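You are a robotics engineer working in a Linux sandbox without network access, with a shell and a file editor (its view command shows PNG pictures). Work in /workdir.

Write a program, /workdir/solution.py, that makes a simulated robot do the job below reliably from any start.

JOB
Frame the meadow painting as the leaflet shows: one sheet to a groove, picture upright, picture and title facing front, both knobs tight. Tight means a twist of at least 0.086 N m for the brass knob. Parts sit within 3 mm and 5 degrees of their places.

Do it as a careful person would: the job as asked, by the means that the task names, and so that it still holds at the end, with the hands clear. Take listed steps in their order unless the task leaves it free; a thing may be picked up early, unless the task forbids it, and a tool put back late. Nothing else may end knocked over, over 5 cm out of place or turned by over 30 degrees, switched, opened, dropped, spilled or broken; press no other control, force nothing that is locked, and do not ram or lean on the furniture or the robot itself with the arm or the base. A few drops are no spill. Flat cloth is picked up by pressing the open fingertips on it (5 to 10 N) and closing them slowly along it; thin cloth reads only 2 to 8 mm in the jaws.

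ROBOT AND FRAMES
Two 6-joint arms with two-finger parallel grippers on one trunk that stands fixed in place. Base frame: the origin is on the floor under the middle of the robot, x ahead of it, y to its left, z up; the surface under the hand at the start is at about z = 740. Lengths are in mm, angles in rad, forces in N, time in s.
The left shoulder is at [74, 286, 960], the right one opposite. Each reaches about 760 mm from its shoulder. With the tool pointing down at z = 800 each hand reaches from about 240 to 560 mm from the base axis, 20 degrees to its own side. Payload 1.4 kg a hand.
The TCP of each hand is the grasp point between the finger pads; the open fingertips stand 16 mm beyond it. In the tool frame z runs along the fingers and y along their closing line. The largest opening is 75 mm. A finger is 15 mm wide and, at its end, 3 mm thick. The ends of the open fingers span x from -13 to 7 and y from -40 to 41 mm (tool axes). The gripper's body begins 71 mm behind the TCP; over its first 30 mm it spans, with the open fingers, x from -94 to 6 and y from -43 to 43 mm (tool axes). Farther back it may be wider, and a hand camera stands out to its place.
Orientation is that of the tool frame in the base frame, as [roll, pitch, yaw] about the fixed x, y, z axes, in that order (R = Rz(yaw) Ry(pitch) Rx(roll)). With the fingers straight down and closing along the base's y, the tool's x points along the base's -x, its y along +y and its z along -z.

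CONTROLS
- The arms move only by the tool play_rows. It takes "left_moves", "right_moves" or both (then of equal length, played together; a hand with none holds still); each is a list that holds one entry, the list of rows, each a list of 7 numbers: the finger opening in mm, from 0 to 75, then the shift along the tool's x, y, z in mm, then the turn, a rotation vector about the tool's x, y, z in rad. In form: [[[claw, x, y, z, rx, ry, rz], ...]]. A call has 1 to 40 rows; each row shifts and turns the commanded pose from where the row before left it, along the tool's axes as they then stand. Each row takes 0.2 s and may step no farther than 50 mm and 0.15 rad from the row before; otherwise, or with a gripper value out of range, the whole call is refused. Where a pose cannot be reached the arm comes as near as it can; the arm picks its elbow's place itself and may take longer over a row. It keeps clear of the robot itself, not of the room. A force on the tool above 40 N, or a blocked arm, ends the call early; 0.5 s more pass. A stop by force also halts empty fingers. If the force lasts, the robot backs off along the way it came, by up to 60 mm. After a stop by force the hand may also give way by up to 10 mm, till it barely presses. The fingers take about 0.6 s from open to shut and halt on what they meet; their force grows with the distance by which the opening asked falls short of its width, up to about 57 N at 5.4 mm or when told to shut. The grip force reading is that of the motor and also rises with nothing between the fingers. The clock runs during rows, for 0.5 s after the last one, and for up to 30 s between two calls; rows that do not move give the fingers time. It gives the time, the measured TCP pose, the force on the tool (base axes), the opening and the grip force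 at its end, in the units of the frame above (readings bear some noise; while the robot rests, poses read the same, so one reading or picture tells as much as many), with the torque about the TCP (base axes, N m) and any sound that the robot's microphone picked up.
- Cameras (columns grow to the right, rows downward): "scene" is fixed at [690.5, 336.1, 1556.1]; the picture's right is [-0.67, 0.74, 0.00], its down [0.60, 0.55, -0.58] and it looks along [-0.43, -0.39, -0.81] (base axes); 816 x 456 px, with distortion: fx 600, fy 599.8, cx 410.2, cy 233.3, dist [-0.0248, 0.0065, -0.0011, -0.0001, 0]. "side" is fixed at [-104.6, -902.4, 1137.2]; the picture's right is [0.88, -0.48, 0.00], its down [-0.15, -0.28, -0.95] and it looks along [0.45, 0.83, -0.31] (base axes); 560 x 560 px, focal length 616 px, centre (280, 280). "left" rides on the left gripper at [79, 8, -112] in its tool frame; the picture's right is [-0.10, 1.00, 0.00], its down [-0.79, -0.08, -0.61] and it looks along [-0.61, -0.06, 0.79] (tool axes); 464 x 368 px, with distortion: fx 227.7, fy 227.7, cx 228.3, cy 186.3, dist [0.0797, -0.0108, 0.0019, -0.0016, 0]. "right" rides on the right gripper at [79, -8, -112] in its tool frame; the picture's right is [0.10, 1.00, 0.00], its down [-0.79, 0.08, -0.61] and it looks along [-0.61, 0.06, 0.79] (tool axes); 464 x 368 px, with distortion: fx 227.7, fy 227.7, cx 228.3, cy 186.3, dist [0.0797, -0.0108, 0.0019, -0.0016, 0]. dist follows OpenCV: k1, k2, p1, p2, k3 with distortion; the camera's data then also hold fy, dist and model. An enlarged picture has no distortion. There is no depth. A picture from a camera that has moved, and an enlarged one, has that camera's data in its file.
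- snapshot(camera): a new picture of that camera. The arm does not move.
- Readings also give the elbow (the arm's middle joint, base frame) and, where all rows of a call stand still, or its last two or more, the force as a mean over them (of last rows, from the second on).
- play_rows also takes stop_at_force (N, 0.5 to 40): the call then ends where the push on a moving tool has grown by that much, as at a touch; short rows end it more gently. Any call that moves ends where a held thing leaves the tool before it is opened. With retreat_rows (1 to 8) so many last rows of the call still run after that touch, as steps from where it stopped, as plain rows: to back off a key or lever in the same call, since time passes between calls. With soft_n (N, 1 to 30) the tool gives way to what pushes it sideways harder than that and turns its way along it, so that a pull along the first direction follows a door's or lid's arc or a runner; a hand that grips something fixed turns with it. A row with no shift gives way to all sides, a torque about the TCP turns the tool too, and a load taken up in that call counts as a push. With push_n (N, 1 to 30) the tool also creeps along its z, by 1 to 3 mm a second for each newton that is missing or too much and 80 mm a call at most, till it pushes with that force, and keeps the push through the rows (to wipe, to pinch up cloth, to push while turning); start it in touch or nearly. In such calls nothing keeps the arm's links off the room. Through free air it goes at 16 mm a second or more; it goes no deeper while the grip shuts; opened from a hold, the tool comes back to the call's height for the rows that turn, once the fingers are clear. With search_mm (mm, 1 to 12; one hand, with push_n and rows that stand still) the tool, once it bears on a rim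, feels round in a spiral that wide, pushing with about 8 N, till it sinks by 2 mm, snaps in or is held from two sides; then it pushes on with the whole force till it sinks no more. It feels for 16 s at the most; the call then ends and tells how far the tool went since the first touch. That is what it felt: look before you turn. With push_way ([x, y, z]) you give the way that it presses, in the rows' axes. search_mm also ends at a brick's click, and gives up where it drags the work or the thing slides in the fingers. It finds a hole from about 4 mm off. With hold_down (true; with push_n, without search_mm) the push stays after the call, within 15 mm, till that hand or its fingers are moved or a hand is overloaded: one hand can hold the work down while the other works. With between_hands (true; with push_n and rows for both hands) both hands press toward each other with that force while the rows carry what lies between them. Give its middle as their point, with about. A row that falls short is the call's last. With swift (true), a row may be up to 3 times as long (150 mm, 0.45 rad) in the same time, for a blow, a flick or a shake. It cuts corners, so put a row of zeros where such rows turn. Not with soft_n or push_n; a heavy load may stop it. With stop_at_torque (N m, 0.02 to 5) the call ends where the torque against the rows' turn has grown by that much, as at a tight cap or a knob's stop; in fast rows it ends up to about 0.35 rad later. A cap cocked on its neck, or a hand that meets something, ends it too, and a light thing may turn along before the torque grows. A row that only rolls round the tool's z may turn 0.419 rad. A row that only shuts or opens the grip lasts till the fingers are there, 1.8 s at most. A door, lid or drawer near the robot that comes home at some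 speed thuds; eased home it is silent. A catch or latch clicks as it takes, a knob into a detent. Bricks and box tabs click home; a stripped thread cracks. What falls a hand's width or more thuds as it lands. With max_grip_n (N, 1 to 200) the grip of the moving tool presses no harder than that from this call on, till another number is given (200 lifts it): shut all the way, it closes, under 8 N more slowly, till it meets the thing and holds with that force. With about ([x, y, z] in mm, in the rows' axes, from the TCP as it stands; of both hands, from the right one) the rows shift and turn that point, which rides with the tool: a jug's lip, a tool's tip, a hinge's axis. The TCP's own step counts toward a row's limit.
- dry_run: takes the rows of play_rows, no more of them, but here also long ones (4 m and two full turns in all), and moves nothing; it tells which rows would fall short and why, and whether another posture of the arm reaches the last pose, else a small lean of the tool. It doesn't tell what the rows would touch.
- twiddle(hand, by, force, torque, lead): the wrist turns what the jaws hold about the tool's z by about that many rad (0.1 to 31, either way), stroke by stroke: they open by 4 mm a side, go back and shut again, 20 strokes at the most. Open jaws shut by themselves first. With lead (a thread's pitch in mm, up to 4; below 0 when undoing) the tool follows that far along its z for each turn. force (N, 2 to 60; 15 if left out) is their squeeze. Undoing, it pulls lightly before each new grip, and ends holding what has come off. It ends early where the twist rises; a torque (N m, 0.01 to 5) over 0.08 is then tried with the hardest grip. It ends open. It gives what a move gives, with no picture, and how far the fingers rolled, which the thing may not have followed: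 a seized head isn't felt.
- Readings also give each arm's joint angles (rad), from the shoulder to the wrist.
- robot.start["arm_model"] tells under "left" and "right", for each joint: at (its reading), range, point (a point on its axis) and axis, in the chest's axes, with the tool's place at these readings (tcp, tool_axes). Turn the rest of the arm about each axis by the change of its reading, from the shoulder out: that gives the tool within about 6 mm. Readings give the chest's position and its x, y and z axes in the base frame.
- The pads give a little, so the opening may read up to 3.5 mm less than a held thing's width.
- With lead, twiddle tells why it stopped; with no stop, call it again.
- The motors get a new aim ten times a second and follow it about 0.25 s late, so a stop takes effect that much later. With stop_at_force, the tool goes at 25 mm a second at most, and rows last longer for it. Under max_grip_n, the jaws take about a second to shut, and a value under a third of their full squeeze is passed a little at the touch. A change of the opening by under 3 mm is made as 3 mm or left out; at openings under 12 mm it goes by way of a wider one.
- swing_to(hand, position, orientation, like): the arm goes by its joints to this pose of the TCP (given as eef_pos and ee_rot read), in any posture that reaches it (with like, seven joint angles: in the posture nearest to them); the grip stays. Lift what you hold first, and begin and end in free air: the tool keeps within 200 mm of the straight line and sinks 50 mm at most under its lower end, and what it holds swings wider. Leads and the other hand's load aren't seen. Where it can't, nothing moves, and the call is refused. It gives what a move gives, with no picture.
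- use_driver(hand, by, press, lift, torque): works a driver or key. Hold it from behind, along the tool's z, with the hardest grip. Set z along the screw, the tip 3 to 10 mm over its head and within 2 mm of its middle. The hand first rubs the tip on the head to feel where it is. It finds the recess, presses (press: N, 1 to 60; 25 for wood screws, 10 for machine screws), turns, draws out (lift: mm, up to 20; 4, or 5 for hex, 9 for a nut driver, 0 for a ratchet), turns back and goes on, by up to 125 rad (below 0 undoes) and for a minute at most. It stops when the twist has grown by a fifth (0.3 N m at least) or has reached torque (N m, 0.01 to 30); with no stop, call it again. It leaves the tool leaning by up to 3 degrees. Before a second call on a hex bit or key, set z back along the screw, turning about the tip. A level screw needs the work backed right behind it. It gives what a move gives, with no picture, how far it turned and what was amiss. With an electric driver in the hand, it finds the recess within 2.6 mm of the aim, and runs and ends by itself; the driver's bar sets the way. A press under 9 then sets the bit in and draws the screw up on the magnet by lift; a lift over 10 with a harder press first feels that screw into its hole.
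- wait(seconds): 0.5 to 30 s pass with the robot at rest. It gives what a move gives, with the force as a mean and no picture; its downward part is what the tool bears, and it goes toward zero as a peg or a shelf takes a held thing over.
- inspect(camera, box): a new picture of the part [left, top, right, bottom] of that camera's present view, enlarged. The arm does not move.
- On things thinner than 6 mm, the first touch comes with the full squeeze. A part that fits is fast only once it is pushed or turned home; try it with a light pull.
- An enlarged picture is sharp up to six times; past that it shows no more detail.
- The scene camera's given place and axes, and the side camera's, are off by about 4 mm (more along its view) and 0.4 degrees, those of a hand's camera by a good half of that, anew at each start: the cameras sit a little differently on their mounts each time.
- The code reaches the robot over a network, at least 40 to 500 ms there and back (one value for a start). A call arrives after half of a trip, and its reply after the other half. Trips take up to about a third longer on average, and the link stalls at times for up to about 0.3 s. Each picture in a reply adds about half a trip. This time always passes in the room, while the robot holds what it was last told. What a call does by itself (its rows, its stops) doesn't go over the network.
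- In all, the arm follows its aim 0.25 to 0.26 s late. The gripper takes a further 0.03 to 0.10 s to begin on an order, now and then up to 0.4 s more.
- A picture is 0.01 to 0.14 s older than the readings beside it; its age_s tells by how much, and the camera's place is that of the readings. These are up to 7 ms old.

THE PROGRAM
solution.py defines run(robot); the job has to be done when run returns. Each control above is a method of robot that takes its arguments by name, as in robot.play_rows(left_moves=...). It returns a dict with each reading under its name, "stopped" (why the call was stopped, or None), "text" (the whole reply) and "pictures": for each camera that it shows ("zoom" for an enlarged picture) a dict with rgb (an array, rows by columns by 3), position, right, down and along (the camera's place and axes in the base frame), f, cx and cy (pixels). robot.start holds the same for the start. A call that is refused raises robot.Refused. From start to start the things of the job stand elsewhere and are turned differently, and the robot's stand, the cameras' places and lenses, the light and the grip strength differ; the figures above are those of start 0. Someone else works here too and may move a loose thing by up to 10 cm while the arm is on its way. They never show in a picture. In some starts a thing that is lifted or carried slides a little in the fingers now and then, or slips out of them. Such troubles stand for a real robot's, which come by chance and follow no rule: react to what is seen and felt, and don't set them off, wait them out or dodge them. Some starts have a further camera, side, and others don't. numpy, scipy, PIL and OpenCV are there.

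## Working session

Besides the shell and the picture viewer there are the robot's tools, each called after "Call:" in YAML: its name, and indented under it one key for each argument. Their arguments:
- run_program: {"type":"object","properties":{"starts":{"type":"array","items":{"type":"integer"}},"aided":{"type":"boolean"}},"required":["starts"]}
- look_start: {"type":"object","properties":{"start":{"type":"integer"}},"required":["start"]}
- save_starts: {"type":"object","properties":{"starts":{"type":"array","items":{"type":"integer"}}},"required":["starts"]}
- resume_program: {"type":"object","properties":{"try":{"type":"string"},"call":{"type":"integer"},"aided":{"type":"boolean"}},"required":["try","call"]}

Start 0 reads:
time_s: 0.0
left_eef_pos: [269.6, 45.4, 986.3]
left_ee_rot: [-3.14, 0.005, 3.139]
left_contact_force: [0.5, -0.1, -1.1]
left_ft_torque: [0.0, -0.01, -0.01]
left_gripper_width: 74.9
left_grip_force: 0.0
left_joint angles: [0.789, 0.333, 0.0, 1.408, 1.395, 1.573, 0.785]
left_elbow: [134.9, 223.9, 1209.0]
right_eef_pos: [278.8, -184.2, 1018.8]
right_ee_rot: [3.136, 0.002, 3.14]
right_contact_force: [0.7, 0.1, 0.4]
right_ft_torque: [0.0, 0.02, 0.0]
right_gripper_width: 74.9
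right_grip_force: 0.0
right_joint angles: [0.412, 0.063, 0.0, 1.607, 1.47, 1.566, 0.414]
right_elbow: [93.0, -284.8, 1222.9]
chest position: [0.1, 0.0, 960.1]
chest axes: [[1.0, 0.0, 0.0], [0.0, 1.0, 0.0], [0.0, 0.0, 1.0]]
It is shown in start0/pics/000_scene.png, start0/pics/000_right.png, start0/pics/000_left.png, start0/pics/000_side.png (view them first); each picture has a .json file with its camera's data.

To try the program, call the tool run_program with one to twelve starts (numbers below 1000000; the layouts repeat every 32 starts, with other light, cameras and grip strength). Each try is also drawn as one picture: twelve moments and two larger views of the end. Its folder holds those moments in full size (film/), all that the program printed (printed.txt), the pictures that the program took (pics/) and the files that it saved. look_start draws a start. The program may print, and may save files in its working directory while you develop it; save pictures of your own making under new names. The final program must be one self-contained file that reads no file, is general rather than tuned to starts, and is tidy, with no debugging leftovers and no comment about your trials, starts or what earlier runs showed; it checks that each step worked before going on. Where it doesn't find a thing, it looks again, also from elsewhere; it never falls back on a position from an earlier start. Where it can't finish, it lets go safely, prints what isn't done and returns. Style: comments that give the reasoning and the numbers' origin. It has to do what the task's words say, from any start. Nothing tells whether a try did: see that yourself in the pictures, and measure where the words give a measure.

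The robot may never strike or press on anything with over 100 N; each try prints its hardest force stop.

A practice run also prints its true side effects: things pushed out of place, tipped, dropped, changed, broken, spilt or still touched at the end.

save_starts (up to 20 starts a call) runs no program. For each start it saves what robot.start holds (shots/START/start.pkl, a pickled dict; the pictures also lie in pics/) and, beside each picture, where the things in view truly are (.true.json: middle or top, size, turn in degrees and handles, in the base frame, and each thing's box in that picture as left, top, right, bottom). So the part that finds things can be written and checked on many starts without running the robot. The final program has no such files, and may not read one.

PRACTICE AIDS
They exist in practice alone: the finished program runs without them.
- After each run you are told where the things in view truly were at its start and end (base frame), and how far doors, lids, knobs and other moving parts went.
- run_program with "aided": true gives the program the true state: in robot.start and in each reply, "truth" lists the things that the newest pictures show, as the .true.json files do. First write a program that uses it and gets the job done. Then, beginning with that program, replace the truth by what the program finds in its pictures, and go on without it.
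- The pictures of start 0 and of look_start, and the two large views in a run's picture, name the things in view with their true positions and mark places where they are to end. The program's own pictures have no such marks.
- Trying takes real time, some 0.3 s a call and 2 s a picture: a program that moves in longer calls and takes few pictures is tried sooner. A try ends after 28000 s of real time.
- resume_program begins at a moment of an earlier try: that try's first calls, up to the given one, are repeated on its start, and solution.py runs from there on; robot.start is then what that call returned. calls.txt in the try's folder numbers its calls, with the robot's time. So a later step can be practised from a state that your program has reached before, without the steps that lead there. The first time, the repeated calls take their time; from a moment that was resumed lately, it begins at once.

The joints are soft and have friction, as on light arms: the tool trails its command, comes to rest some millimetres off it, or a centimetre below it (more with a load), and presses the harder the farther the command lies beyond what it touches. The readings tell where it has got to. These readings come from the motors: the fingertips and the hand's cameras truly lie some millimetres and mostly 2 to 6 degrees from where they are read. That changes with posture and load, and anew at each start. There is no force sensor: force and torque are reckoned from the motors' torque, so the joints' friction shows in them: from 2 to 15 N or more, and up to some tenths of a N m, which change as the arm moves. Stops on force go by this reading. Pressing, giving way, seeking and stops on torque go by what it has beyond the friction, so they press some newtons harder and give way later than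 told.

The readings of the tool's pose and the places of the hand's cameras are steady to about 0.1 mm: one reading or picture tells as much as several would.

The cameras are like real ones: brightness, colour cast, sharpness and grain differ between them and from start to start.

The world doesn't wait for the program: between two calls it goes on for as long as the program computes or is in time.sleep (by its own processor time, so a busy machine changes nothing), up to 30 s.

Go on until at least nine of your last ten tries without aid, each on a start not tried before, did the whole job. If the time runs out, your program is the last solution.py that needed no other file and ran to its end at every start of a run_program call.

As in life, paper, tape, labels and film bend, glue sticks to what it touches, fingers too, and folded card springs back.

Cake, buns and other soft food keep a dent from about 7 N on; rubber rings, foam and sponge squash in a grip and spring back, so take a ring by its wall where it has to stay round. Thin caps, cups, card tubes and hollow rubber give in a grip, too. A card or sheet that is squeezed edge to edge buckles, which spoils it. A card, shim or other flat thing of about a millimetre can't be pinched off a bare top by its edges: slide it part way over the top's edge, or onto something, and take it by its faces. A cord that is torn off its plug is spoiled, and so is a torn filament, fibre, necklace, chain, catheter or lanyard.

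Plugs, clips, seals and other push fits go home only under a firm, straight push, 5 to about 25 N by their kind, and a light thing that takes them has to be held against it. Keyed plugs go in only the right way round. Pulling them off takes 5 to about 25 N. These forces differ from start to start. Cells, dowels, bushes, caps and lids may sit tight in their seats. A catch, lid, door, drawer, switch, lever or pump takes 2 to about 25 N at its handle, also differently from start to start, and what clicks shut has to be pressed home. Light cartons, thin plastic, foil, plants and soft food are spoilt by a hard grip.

```bash
cd /workdir; ls -laR . | head -50; cat start0/pics/*.json
```

```text
.:
total 16
drwxr-xr-x  4 agent agent 4096 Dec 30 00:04 .
drwxr-xr-x 22 root  root  4096 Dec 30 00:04 ..
drwxr-xr-x  2 agent agent 4096 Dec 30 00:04 pics
drwxr-xr-x  3 agent agent 4096 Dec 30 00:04 start0

./pics:
total 8
drwxr-xr-x 2 agent agent 4096 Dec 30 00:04 .
drwxr-xr-x 4 agent agent 4096 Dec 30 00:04 ..

./start0:
total 12
drwxr-xr-x 3 agent agent 4096 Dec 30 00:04 .
drwxr-xr-x 4 agent agent 4096 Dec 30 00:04 ..
drwxr-xr-x 2 agent agent 4096 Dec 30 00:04 pics

./start0/pics:
total 1604
drwxr-xr-x 2 agent agent   4096 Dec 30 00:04 .
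drwxr-xr-x 3 agent agent   4096 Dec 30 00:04 ..
-rw-r--r-- 1 agent agent    271 Jan  1  1970 000_left.json
-rw-r--r-- 1 agent agent 263996 Jan  1  1970 000_left.png
-rw-r--r-- 1 agent agent    275 Jan  1  1970 000_right.json
-rw-r--r-- 1 agent agent 229849 Jan  1  1970 000_right.png
-rw-r--r-- 1 agent agent    275 Jan  1  1970 000_scene.json
-rw-r--r-- 1 agent agent 595852 Jan  1  1970 000_scene.png
-rw-r--r-- 1 agent agent    195 Jan  1  1970 000_side.json
-rw-r--r-- 1 agent agent 518660 Jan  1  1970 000_side.png
{"position": [188.7, 53.4, 1098.1], "right": [0.0998, 0.995, 0.0], "down": [0.7842, -0.0787, 0.6155], "along": [0.6124, -0.0614, -0.7882], "f": 227.7, "cx": 228.3, "cy": 186.3, "fy": 227.7, "dist": [0.0797, -0.0108, 0.0019, -0.0016, 0], "model": "radial", "age_s": 0.073}{"position": [198.9, -192.6, 1129.6], "right": [-0.095, 0.9954, 0.0074], "down": [0.7862, 0.0705, 0.6139], "along": [0.6106, 0.0641, -0.7894], "f": 227.7, "cx": 228.3, "cy": 186.3, "fy": 227.7, "dist": [0.0797, -0.0108, 0.0019, -0.0016, 0], "model": "radial", "age_s": 0.095}{"position": [690.5, 336.1, 1556.1], "right": [-0.6716, 0.7409, 0.0], "down": [0.6024, 0.5461, -0.5822], "along": [-0.4313, -0.391, -0.8131], "f": 600.0, "cx": 410.2, "cy": 233.3, "fy": 599.8, "dist": [-0.0248, 0.0065, -0.0011, -0.0001, 0], "model": "radial", "age_s": 0.085}{"position": [-104.6, -902.4, 1137.2], "right": [0.8787, -0.4774, 0.0], "down": [-0.15, -0.276, -0.9494], "along": [0.4532, 0.8342, -0.3141], "f": 616.5, "cx": 280.0, "cy": 280.0, "age_s": 0.086}
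```

View /workdir/start0/pics/000_scene.png

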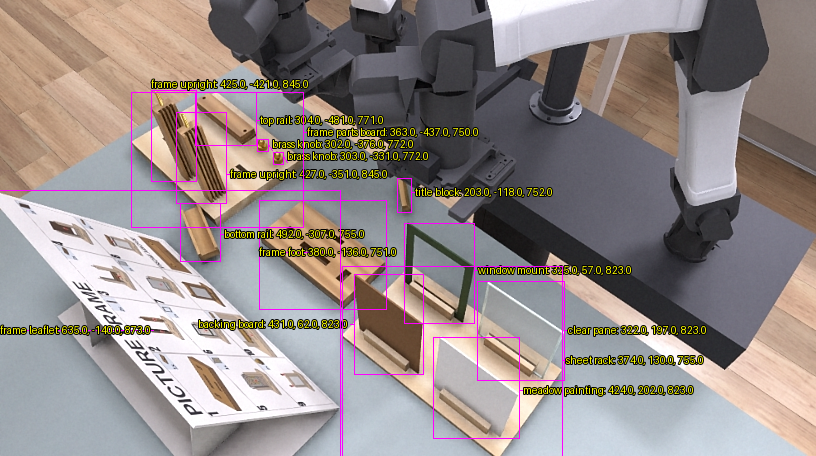

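View /workdir/start0/pics/000_right.png

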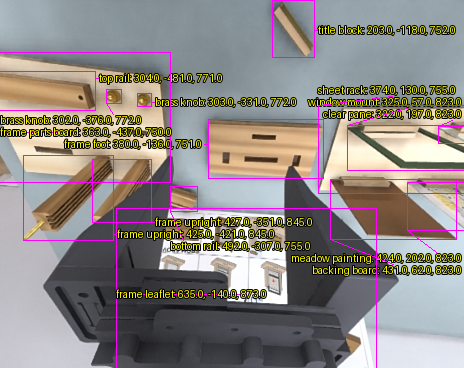

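View /workdir/start0/pics/000_left.png

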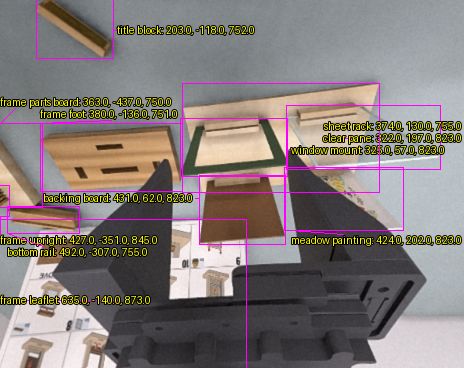

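View /workdir/start0/pics/000_side.png

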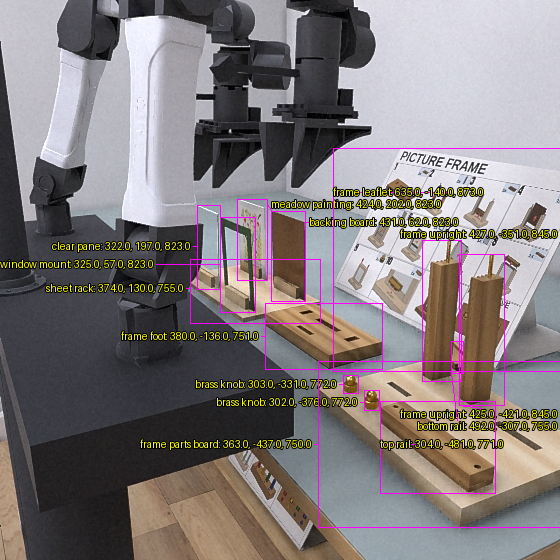

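Call:
save_starts:
  starts: [0,1,2,3,4,5,6,7,8,9,10,11,12,13,14,15,16,17,18,19]

```text
shots/0: start.pkl, pics/000_scene.true.json, pics/000_right.true.json, pics/000_left.true.json, pics/000_side.true.json
shots/1: start.pkl, pics/000_scene.true.json, pics/000_right.true.json, pics/000_left.true.json, pics/000_side.true.json
shots/2: start.pkl, pics/000_scene.true.json, pics/000_right.true.json, pics/000_left.true.json, pics/000_side.true.json
shots/3: start.pkl, pics/000_scene.true.json, pics/000_right.true.json, pics/000_left.true.json, pics/000_side.true.json
shots/4: start.pkl, pics/000_scene.true.json, pics/000_right.true.json, pics/000_left.true.json, pics/000_side.true.json
shots/5: start.pkl, pics/000_scene.true.json, pics/000_right.true.json, pics/000_left.true.json, pics/000_side.true.json
shots/6: start.pkl, pics/000_scene.true.json, pics/000_right.true.json, pics/000_left.true.json, pics/000_side.true.json
shots/7: start.pkl, pics/000_scene.true.json, pics/000_right.true.json, pics/000_left.true.json, pics/000_side.true.json
shots/8: start.pkl, pics/000_scene.true.json, pics/000_right.true.json, pics/000_left.true.json, pics/000_side.true.json
shots/9: start.pkl, pics/000_scene.true.json, pics/000_right.true.json, pics/000_left.true.json, pics/000_side.true.json
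shots/10: start.pkl, pics/000_scene.true.json, pics/000_right.true.json, pics/000_left.true.json, pics/000_side.true.json
shots/11: start.pkl, pics/000_scene.true.json, pics/000_right.true.json, pics/000_left.true.json, pics/000_side.true.json
shots/12: start.pkl, pics/000_scene.true.json, pics/000_right.true.json, pics/000_left.true.json, pics/000_side.true.json
shots/13: start.pkl, pics/000_scene.true.json, pics/000_right.true.json, pics/000_left.true.json, pics/000_side.true.json
shots/14: start.pkl, pics/000_scene.true.json, pics/000_right.true.json, pics/000_left.true.json, pics/000_side.true.json
shots/15: start.pkl, pics/000_scene.true.json, pics/000_right.true.json, pics/000_left.true.json, pics/000_side.true.json
shots/16: start.pkl, pics/000_scene.true.json, pics/000_right.true.json, pics/000_left.true.json, pics/000_side.true.json
shots/17: start.pkl, pics/000_scene.true.json, pics/000_right.true.json, pics/000_left.true.json, pics/000_side.true.json
shots/18: start.pkl, pics/000_scene.true.json, pics/000_right.true.json, pics/000_left.true.json, pics/000_side.true.json
shots/19: start.pkl, pics/000_scene.true.json, pics/000_right.true.json, pics/000_left.true.json, pics/000_side.true.json
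```

```bash
cd /workdir; nproc; free -g; python3 -c "import numpy, scipy, cv2, PIL, sys; print(sys.version, numpy.__version__, scipy.__version__, cv2.__version__, PIL.__version__)"; pip list 2>/dev/null
```

```text
2
               total        used        free      shared  buff/cache   available
Mem:               3           0           3           0           0           3
Swap:              0           0           0
3.13.15 (main, Aug  5 2026, 12:25:43) [GCC 15.3.0] 2.3.5 1.16.1 4.12.0 12.3.0
```

```bash
cd /workdir; ls shots/0 shots/0/pics; cat shots/0/pics/000_scene.true.json; python3 -c "
import pickle
s=pickle.load(open('shots/0/start.pkl','rb'))
for k,v in s.items():
    if k=='pictures':
        for c,p in v.items(): print(c,{a:(b.shape if a=='rgb' else b) for a,b in p.items()})
    else: print(k,':',v)
"
```

```text
shots/0:
pics
start.pkl

shots/0/pics:
000_left.json
000_left.png
000_left.true.json
000_right.json
000_right.png
000_right.true.json
000_scene.json
000_scene.png
000_scene.true.json
000_side.json
000_side.png
000_side.true.json
{"time_s": 0.0, "things": [{"name": "frame foot", "centre": [380.0, -136.0, 751.0], "size": [190.0, 96.0, 22.0], "yaw": -88.0, "tilt": 0, "foot_top_z": [740.0, 762.0], "box": [259, 200, 386, 309]}, {"name": "frame upright", "centre": [427.0, -351.0, 845.0], "size": [20.0, 32.0, 201.0], "yaw": -91.0, "tilt": 0, "foot_top_z": [745.0, 946.0], "box": [176, 112, 226, 203]}, {"name": "frame upright", "centre": [425.0, -421.0, 845.0], "size": [20.0, 32.0, 201.0], "yaw": -91.0, "tilt": 0, "foot_top_z": [745.0, 946.0], "box": [151, 90, 196, 181]}, {"name": "bottom rail", "centre": [492.0, -307.0, 755.0], "size": [101.0, 32.0, 30.0], "yaw": 71.0, "tilt": 0, "foot_top_z": [740.0, 770.0], "box": [180, 203, 220, 261]}, {"name": "top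 rail", "centre": [304.0, -481.0, 771.0], "size": [142.0, 32.0, 20.0], "yaw": -91.0, "tilt": 0, "foot_top_z": [761.0, 781.0], "box": [195, 92, 256, 145]}, {"name": "title block", "centre": [203.0, -118.0, 752.0], "size": [68.0, 16.0, 24.0], "yaw": -130.0, "tilt": 0, "foot_top_z": [740.0, 764.0], "box": [397, 178, 411, 212]}, {"name": "clear pane", "centre": [322.0, 197.0, 823.0], "size": [112.0, 2.0, 148.0], "yaw": -87.0, "tilt": 1, "foot_top_z": [749.0, 897.0], "box": [477, 281, 564, 380]}, {"name": "window mount", "centre": [325.0, 57.0, 823.0], "size": [112.0, 2.0, 148.0], "yaw": -87.0, "tilt": 2, "foot_top_z": [749.0, 897.0], "box": [404, 223, 474, 323]}, {"name": "meadow painting", "centre": [424.0, 202.0, 823.0], "size": [112.0, 2.0, 148.0], "yaw": -87.0, "tilt": 1, "foot_top_z": [749.0, 897.0], "box": [433, 337, 519, 438]}, {"name": "backing board", "centre": [431.0, 62.0, 823.0], "size": [112.0, 2.0, 148.0], "yaw": -87.0, "tilt": 1, "foot_top_z": [749.0, 897.0], "box": [354, 274, 423, 374]}, {"name": "brass knob", "centre": [303.0, -331.0, 772.0], "size": [18.0, 18.0, 22.0], "yaw": -91.0, "tilt": 0, "foot_top_z": [761.0, 782.0], "box": [273, 152, 283, 164]}, {"name": "brass knob", "centre": [302.0, -376.0, 772.0], "size": [18.0, 18.0, 22.0], "yaw": -91.0, "tilt": 0, "foot_top_z": [761.0, 782.0], "box": [257, 139, 268, 151]}, {"name": "sheet rack", "centre": [374.0, 130.0, 755.0], "size": [280.0, 160.0, 31.0], "yaw": -87.0, "tilt": 0, "foot_top_z": [740.0, 771.0], "box": [342, 266, 562, 460]}, {"name": "frame parts board", "centre": [363.0, -437.0, 750.0], "size": [260.0, 190.0, 21.0], "yaw": -91.0, "tilt": 0, "foot_top_z": [740.0, 761.0], "box": [131, 92, 303, 227]}, {"name": "frame leaflet", "centre": [635.0, -140.0, 873.0], "size": [420.0, 193.0, 265.0], "yaw":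 -90.0, "tilt": 0, "foot_top_z": [740.0, 1005.0], "box": [-11, 190, 340, 468]}]}stopped : None
text : time_s: 0.0
left_eef_pos: [269.6, 45.4, 986.3]
left_ee_rot: [-3.14, 0.005, 3.139]
left_contact_force: [0.5, -0.1, -1.1]
left_ft_torque: [0.0, -0.01, -0.01]
left_gripper_width: 74.9
left_grip_force: 0.0
left_joint angles: [0.789, 0.333, 0.0, 1.408, 1.395, 1.573, 0.785]
left_elbow: [134.9, 223.9, 1209.0]
right_eef_pos: [278.8, -184.2, 1018.8]
right_ee_rot: [3.136, 0.002, 3.14]
right_contact_force: [0.7, 0.1, 0.4]
right_ft_torque: [0.0, 0.02, 0.0]
right_gripper_width: 74.9
right_grip_force: 0.0
right_joint angles: [0.412, 0.063, 0.0, 1.607, 1.47, 1.566, 0.414]
right_elbow: [93.0, -284.8, 1222.9]
chest position: [0.1, 0.0, 960.1]
chest axes: [[1.0, 0.0, 0.0], [0.0, 1.0, 0.0], [0.0, 0.0, 1.0]]
time_s : 0.0
left_eef_pos : [269.6, 45.4, 986.3]
left_ee_rot : [-3.14, 0.005, 3.139]
left_contact_force : [0.5, -0.1, -1.1]
left_ft_torque : [0.0, -0.01, -0.01]
left_gripper_width : 74.9
left_grip_force : 0.0
left_joint angles : [0.789, 0.333, 0.0, 1.408, 1.395, 1.573, 0.785]
left_elbow : [134.9, 223.9, 1209.0]
right_eef_pos : [278.8, -184.2, 1018.8]
right_ee_rot : [3.136, 0.002, 3.14]
right_contact_force : [0.7, 0.1, 0.4]
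right_ft_torque : [0.0, 0.02, 0.0]
right_gripper_width : 74.9
right_grip_force : 0.0
right_joint angles : [0.412, 0.063, 0.0, 1.607, 1.47, 1.566, 0.414]
right_elbow : [93.0, -284.8, 1222.9]
chest position : [0.1, 0.0, 960.1]
chest axes : [[1.0, 0.0, 0.0], [0.0, 1.0, 0.0], [0.0, 0.0, 1.0]]
scene {'position': array([ 690.5,  336.1, 1556.1]), 'right': array([-0.6716,  0.7409,  0.    ]), 'down': array([ 0.6024,  0.5461, -0.5822]), 'along': array([-0.4313, -0.391 , -0.8131]), 'f': 600.0, 'cx': 410.2, 'cy': 233.3, 'fy': 599.8, 'dist': array([-0.0248,  0.0065, -0.0011, -0.0001,  0.    ]), 'model': 'radial', 'age_s': 0.085, 'rgb': (456, 816, 3)}
right {'position': array([ 198.9, -192.6, 1129.6]), 'right': array([-0.095 ,  0.9954,  0.0074]), 'down': array([0.7862, 0.0705, 0.6139]), 'along': array([ 0.6106,  0.0641, -0.7894]), 'f': 227.7, 'cx': 228.3, 'cy': 186.3, 'fy': 227.7, 'dist': array([ 0.0797, -0.0108,  0.0019, -0.0016,  0.    ]), 'model': 'radial', 'age_s': 0.095, 'rgb': (368, 464, 3)}
left {'position': array([ 188.7,   53.4, 1098.1]), 'right': array([0.0998, 0.995 , 0.    ]), 'down': array([ 0.7842, -0.0787,  0.6155]), 'along': array([ 0.6124, -0.0614, -0.7882]), 'f': 227.7, 'cx': 228.3, 'cy': 186.3, 'fy': 227.7, 'dist': array([ 0.0797, -0.0108,  0.0019, -0.0016,  0.    ]), 'model': 'radial', 'age_s': 0.073, 'rgb': (368, 464, 3)}
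side {'position': array([-104.6, -902.4, 1137.2]), 'right': array([ 0.8787, -0.4774,  0.    ]), 'down': array([-0.15  , -0.276 , -0.9494]), 'along': array([ 0.4532,  0.8342, -0.3141]), 'f': 616.5, 'cx': 280.0, 'cy': 280.0, 'age_s': 0.086, 'rgb': (560, 560, 3)}
arm_model : {'left': {'at': [0.78819, 0.33406, 0.0, 1.40761, 1.39539, 1.57237, 0.78592], 'range': [[-2.58309, 3.01942], [-1.53589, 2.05949], [0.0, 0.0], [0.03491, 3.05433], [-1.53589, 1.53589], [0.03491, 3.10669], [-2.05949, 2.05949]], 'point': [[60.0, 300.0, -40.9], [74.1, 285.8, 0.0], [74.1, 285.8, 0.0], [135.1, 224.4, 249.4], [312.6, 46.0, 266.9], [340.7, 17.8, 193.0], [313.0, 45.7, 157.6]], 'axis': [[0.0, 0.0, -1.0], [0.7091, 0.7051, 0.0], [0.0, 0.0, 0.0], [0.7091, 0.7051, 0.0], [0.7091, 0.7051, 0.0], [0.7051, -0.7091, 0.0045], [-0.0044, 0.002, 1.0]], 'slides': [False, False, False, False, False, False, False], 'tcp': [269.5, 45.5, 26.4], 'tool_axes': [[-1.0, 0.0023, -0.0044], [0.0023, 1.0, -0.002], [0.0044, -0.002, -1.0]]}, 'right': {'at': [0.41207, 0.06231, 0.0, 1.60675, 1.46869, 1.56608, 0.41434], 'range': [[-2.58309, 3.01942], [-1.53589, 2.05949], [0.0, 0.0], [0.03491, 3.05433], [-1.53589, 1.53589], [0.03491, 3.10669], [-2.05949, 2.05949]], 'point': [[60.0, -300.0, -40.9], [78.3, -292.0, 0.0], [78.3, -292.0, 0.0], [93.4, -285.4, 263.5], [322.2, -185.4, 299.2], [358.6, -169.5, 225.3], [322.5, -185.1, 189.9]], 'axis': [[0.0, 0.0, 1.0], [-0.4005, 0.9163, 0.0], [0.0, 0.0, 0.0], [-0.4005, 0.9163, 0.0], [-0.4005, 0.9163, 0.0], [-0.9163, -0.4005, -0.0039], [0.0017, 0.0059, -1.0]], 'slides': [False, False, False, False, False, False, False], 'tcp': [278.7, -184.2, 58.8], 'tool_axes': [[-1.0, 0.0023, -0.0017], [0.0022, 1.0, 0.0059], [0.0017, 0.0059, -1.0]]}}
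```

```bash
cd /workdir; cat > solution.py <<'EOF'
import numpy as np
from PIL import Image
def run(robot):
    print([m for m in dir(robot) if not m.startswith('__')])
    def z(cam, box, name):
        r = robot.inspect(camera=cam, box=box)
        p = r['pictures']['zoom']
        print(name, {k:(v.shape if k=='rgb' else v) for k,v in p.items()}, r['time_s'] if 'time_s' in r else None)
        Image.fromarray(p['rgb']).save(name+'.png')
    z('side',[330,140,560,370],'z_side_leaf')
    z('scene',[0,190,340,456],'z_scene_leaf')
    z('scene',[120,80,310,240],'z_scene_board')
    z('scene',[250,170,420,320],'z_scene_foot')
    z('scene',[330,210,570,456],'z_scene_rack')
    z('side',[320,220,560,520],'z_side_board')
    z('side',[180,190,390,380],'z_side_rack')
    z('right',[200,100,330,200],'z_right_foot')
EOF
```

```text
(no output)
```

Call:
run_program:
  starts: [0]
  aided: true

```text
start 0: the program ran to its end; ended at 3 s after 8 calls; force stops 0; side effects: none; picture: runs/002_start0/film.png
truly, at the start (base frame, mm): frame foot middle [380.0, -136.0, 751.0], turned -88.0 degrees; frame upright middle [427.0, -351.0, 845.0], turned -91.0 degrees; frame upright middle [425.0, -421.0, 845.0], turned -91.0 degrees; bottom rail middle [492.0, -307.0, 755.0], turned 71.0 degrees; top rail middle [304.0, -481.0, 771.0], turned -91.0 degrees; title block middle [203.0, -118.0, 752.0], turned -130.0 degrees; clear pane middle [322.0, 197.0, 823.0], turned -87.0 degrees; window mount middle [325.0, 57.0, 823.0], turned -87.0 degrees; meadow painting middle [424.0, 202.0, 823.0], turned -87.0 degrees; backing board middle [431.0, 62.0, 823.0], turned -87.0 degrees; brass knob middle [303.0, -331.0, 772.0], turned -91.0 degrees; brass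 knob middle [302.0, -376.0, 772.0], turned -91.0 degrees; sheet rack middle [374.0, 130.0, 755.0], turned -87.0 degrees; frame parts board middle [363.0, -437.0, 750.0], turned -91.0 degrees; frame leaflet middle [635.0, -140.0, 873.0], turned -90.0 degrees
truly, at the end (base frame, mm): frame foot middle [380.0, -136.0, 751.0], turned -88.0 degrees; frame upright middle [427.0, -351.0, 845.0], turned -91.0 degrees; frame upright middle [425.0, -421.0, 845.0], turned -91.0 degrees; bottom rail middle [492.0, -307.0, 755.0], turned 71.0 degrees; top rail middle [304.0, -481.0, 771.0], turned -91.0 degrees; title block middle [203.0, -118.0, 752.0], turned -130.0 degrees; clear pane middle [322.0, 197.0, 823.0], turned -87.0 degrees; window mount middle [325.0, 57.0, 823.0], turned -87.0 degrees; meadow painting middle [424.0, 202.0, 823.0], turned -87.0 degrees; backing board middle [431.0, 62.0, 823.0], turned -87.0 degrees; brass knob middle [303.0, -331.0, 772.0], turned -91.0 degrees; brass knob middle [302.0, -376.0, 772.0], turned -91.0 degrees; sheet rack middle [374.0, 130.0, 755.0], turned -87.0 degrees; frame parts board middle [363.0, -437.0, 750.0], turned -91.0 degrees; frame leaflet middle [635.0, -140.0, 873.0], turned -90.0 degrees
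['Refused', '_answer', '_n', 'start']
z_side_leaf {'position': array([-104.6, -902.4, 1137.2]), 'right': array([ 0.8787, -0.4774,  0.    ]), 'down': array([-0.15  , -0.276 , -0.9494]), 'along': array([ 0.4532,  0.8342, -0.3141]), 'f': 1501.0, 'cx': -121.7, 'cy': 340.9, 'age_s': 0.085, 'rgb': (560, 560, 3)} None
z_scene_leaf {'position': array([ 690.5,  336.1, 1556.1]), 'right': array([-0.6716,  0.7409,  0.    ]), 'down': array([ 0.6024,  0.5461, -0.5822]), 'along': array([-0.4313, -0.391 , -0.8131]), 'f': 1006.9, 'cx': 713.4, 'cy': 72.8, 'age_s': 0.067, 'rgb': (453, 816, 3)} None
z_scene_board {'position': array([ 690.5,  336.1, 1556.1]), 'right': array([-0.6716,  0.7409,  0.    ]), 'down': array([ 0.6024,  0.5461, -0.5822]), 'along': array([-0.4313, -0.391 , -0.8131]), 'f': 1686.5, 'cx': 959.2, 'cy': 433.2, 'age_s': 0.09, 'rgb': (453, 816, 3)} None
z_scene_foot {'position': array([ 690.5,  336.1, 1556.1]), 'right': array([-0.6716,  0.7409,  0.    ]), 'down': array([ 0.6024,  0.5461, -0.5822]), 'along': array([-0.4313, -0.391 , -0.8131]), 'f': 1805.7, 'cx': 634.8, 'cy': 190.6, 'age_s': 0.082, 'rgb': (453, 816, 3)} None
z_scene_rack {'position': array([ 690.5,  336.1, 1556.1]), 'right': array([-0.6716,  0.7409,  0.    ]), 'down': array([ 0.6024,  0.5461, -0.5822]), 'along': array([-0.4313, -0.391 , -0.8131]), 'f': 1097.0, 'cx': 334.6, 'cy': 42.5, 'age_s': 0.08, 'rgb': (453, 816, 3)} None
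z_side_board {'position': array([-104.6, -902.4, 1137.2]), 'right': array([ 0.8787, -0.4774,  0.    ]), 'down': array([-0.15  , -0.276 , -0.9494]), 'along': array([ 0.4532,  0.8342, -0.3141]), 'f': 1150.8, 'cx': 37.3, 'cy': 112.0, 'age_s': 0.1, 'rgb': (560, 560, 3)} None
z_side_rack {'position': array([-104.6, -902.4, 1137.2]), 'right': array([ 0.8787, -0.4774,  0.    ]), 'down': array([-0.15  , -0.276 , -0.9494]), 'along': array([ 0.4532,  0.8342, -0.3141]), 'f': 1644.0, 'cx': 266.7, 'cy': 266.7, 'age_s': 0.102, 'rgb': (560, 560, 3)} None
z_right_foot {'position': array([ 199. , -192.6, 1129.6]), 'right': array([-0.0947,  0.9955,  0.0075]), 'down': array([0.7863, 0.0701, 0.6139]), 'along': array([ 0.6106,  0.064 , -0.7894]), 'f': 822.1, 'cx': 101.8, 'cy': 316.3, 'age_s': 0.084, 'rgb': (374, 464, 3)} None
```

```bash
cd /workdir; ls -R runs/002_start0; cat runs/002_start0/calls.txt
```

```text
runs/002_start0:
calls.txt
film
film.png
pics
printed.txt
solution.py
z_right_foot.png
z_scene_board.png
z_scene_foot.png
z_scene_leaf.png
z_scene_rack.png
z_side_board.png
z_side_leaf.png
z_side_rack.png

runs/002_start0/film:
00_0s.png
01_0s.png
02_0s.png
03_0s.png
04_0s.png
05_0s.png
06_3s.png
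07_3s.png
08_3s.png
09_3s.png
10_3s.png
11_3s.png

runs/002_start0/pics:
000_left.json
000_left.png
000_right.json
000_right.png
000_scene.json
000_scene.png
000_side.json
000_side.png
001_zoom.json
001_zoom.png
002_zoom.json
002_zoom.png
003_zoom.json
003_zoom.png
004_zoom.json
004_zoom.png
005_zoom.json
005_zoom.png
006_zoom.json
006_zoom.png
007_zoom.json
007_zoom.png
008_zoom.json
008_zoom.png
1 0.1 s inspect
2 0.5 s inspect
3 0.8 s inspect
4 1.3 s inspect
5 1.7 s inspect
6 2.1 s inspect
7 2.5 s inspect
8 2.8 s inspect
```

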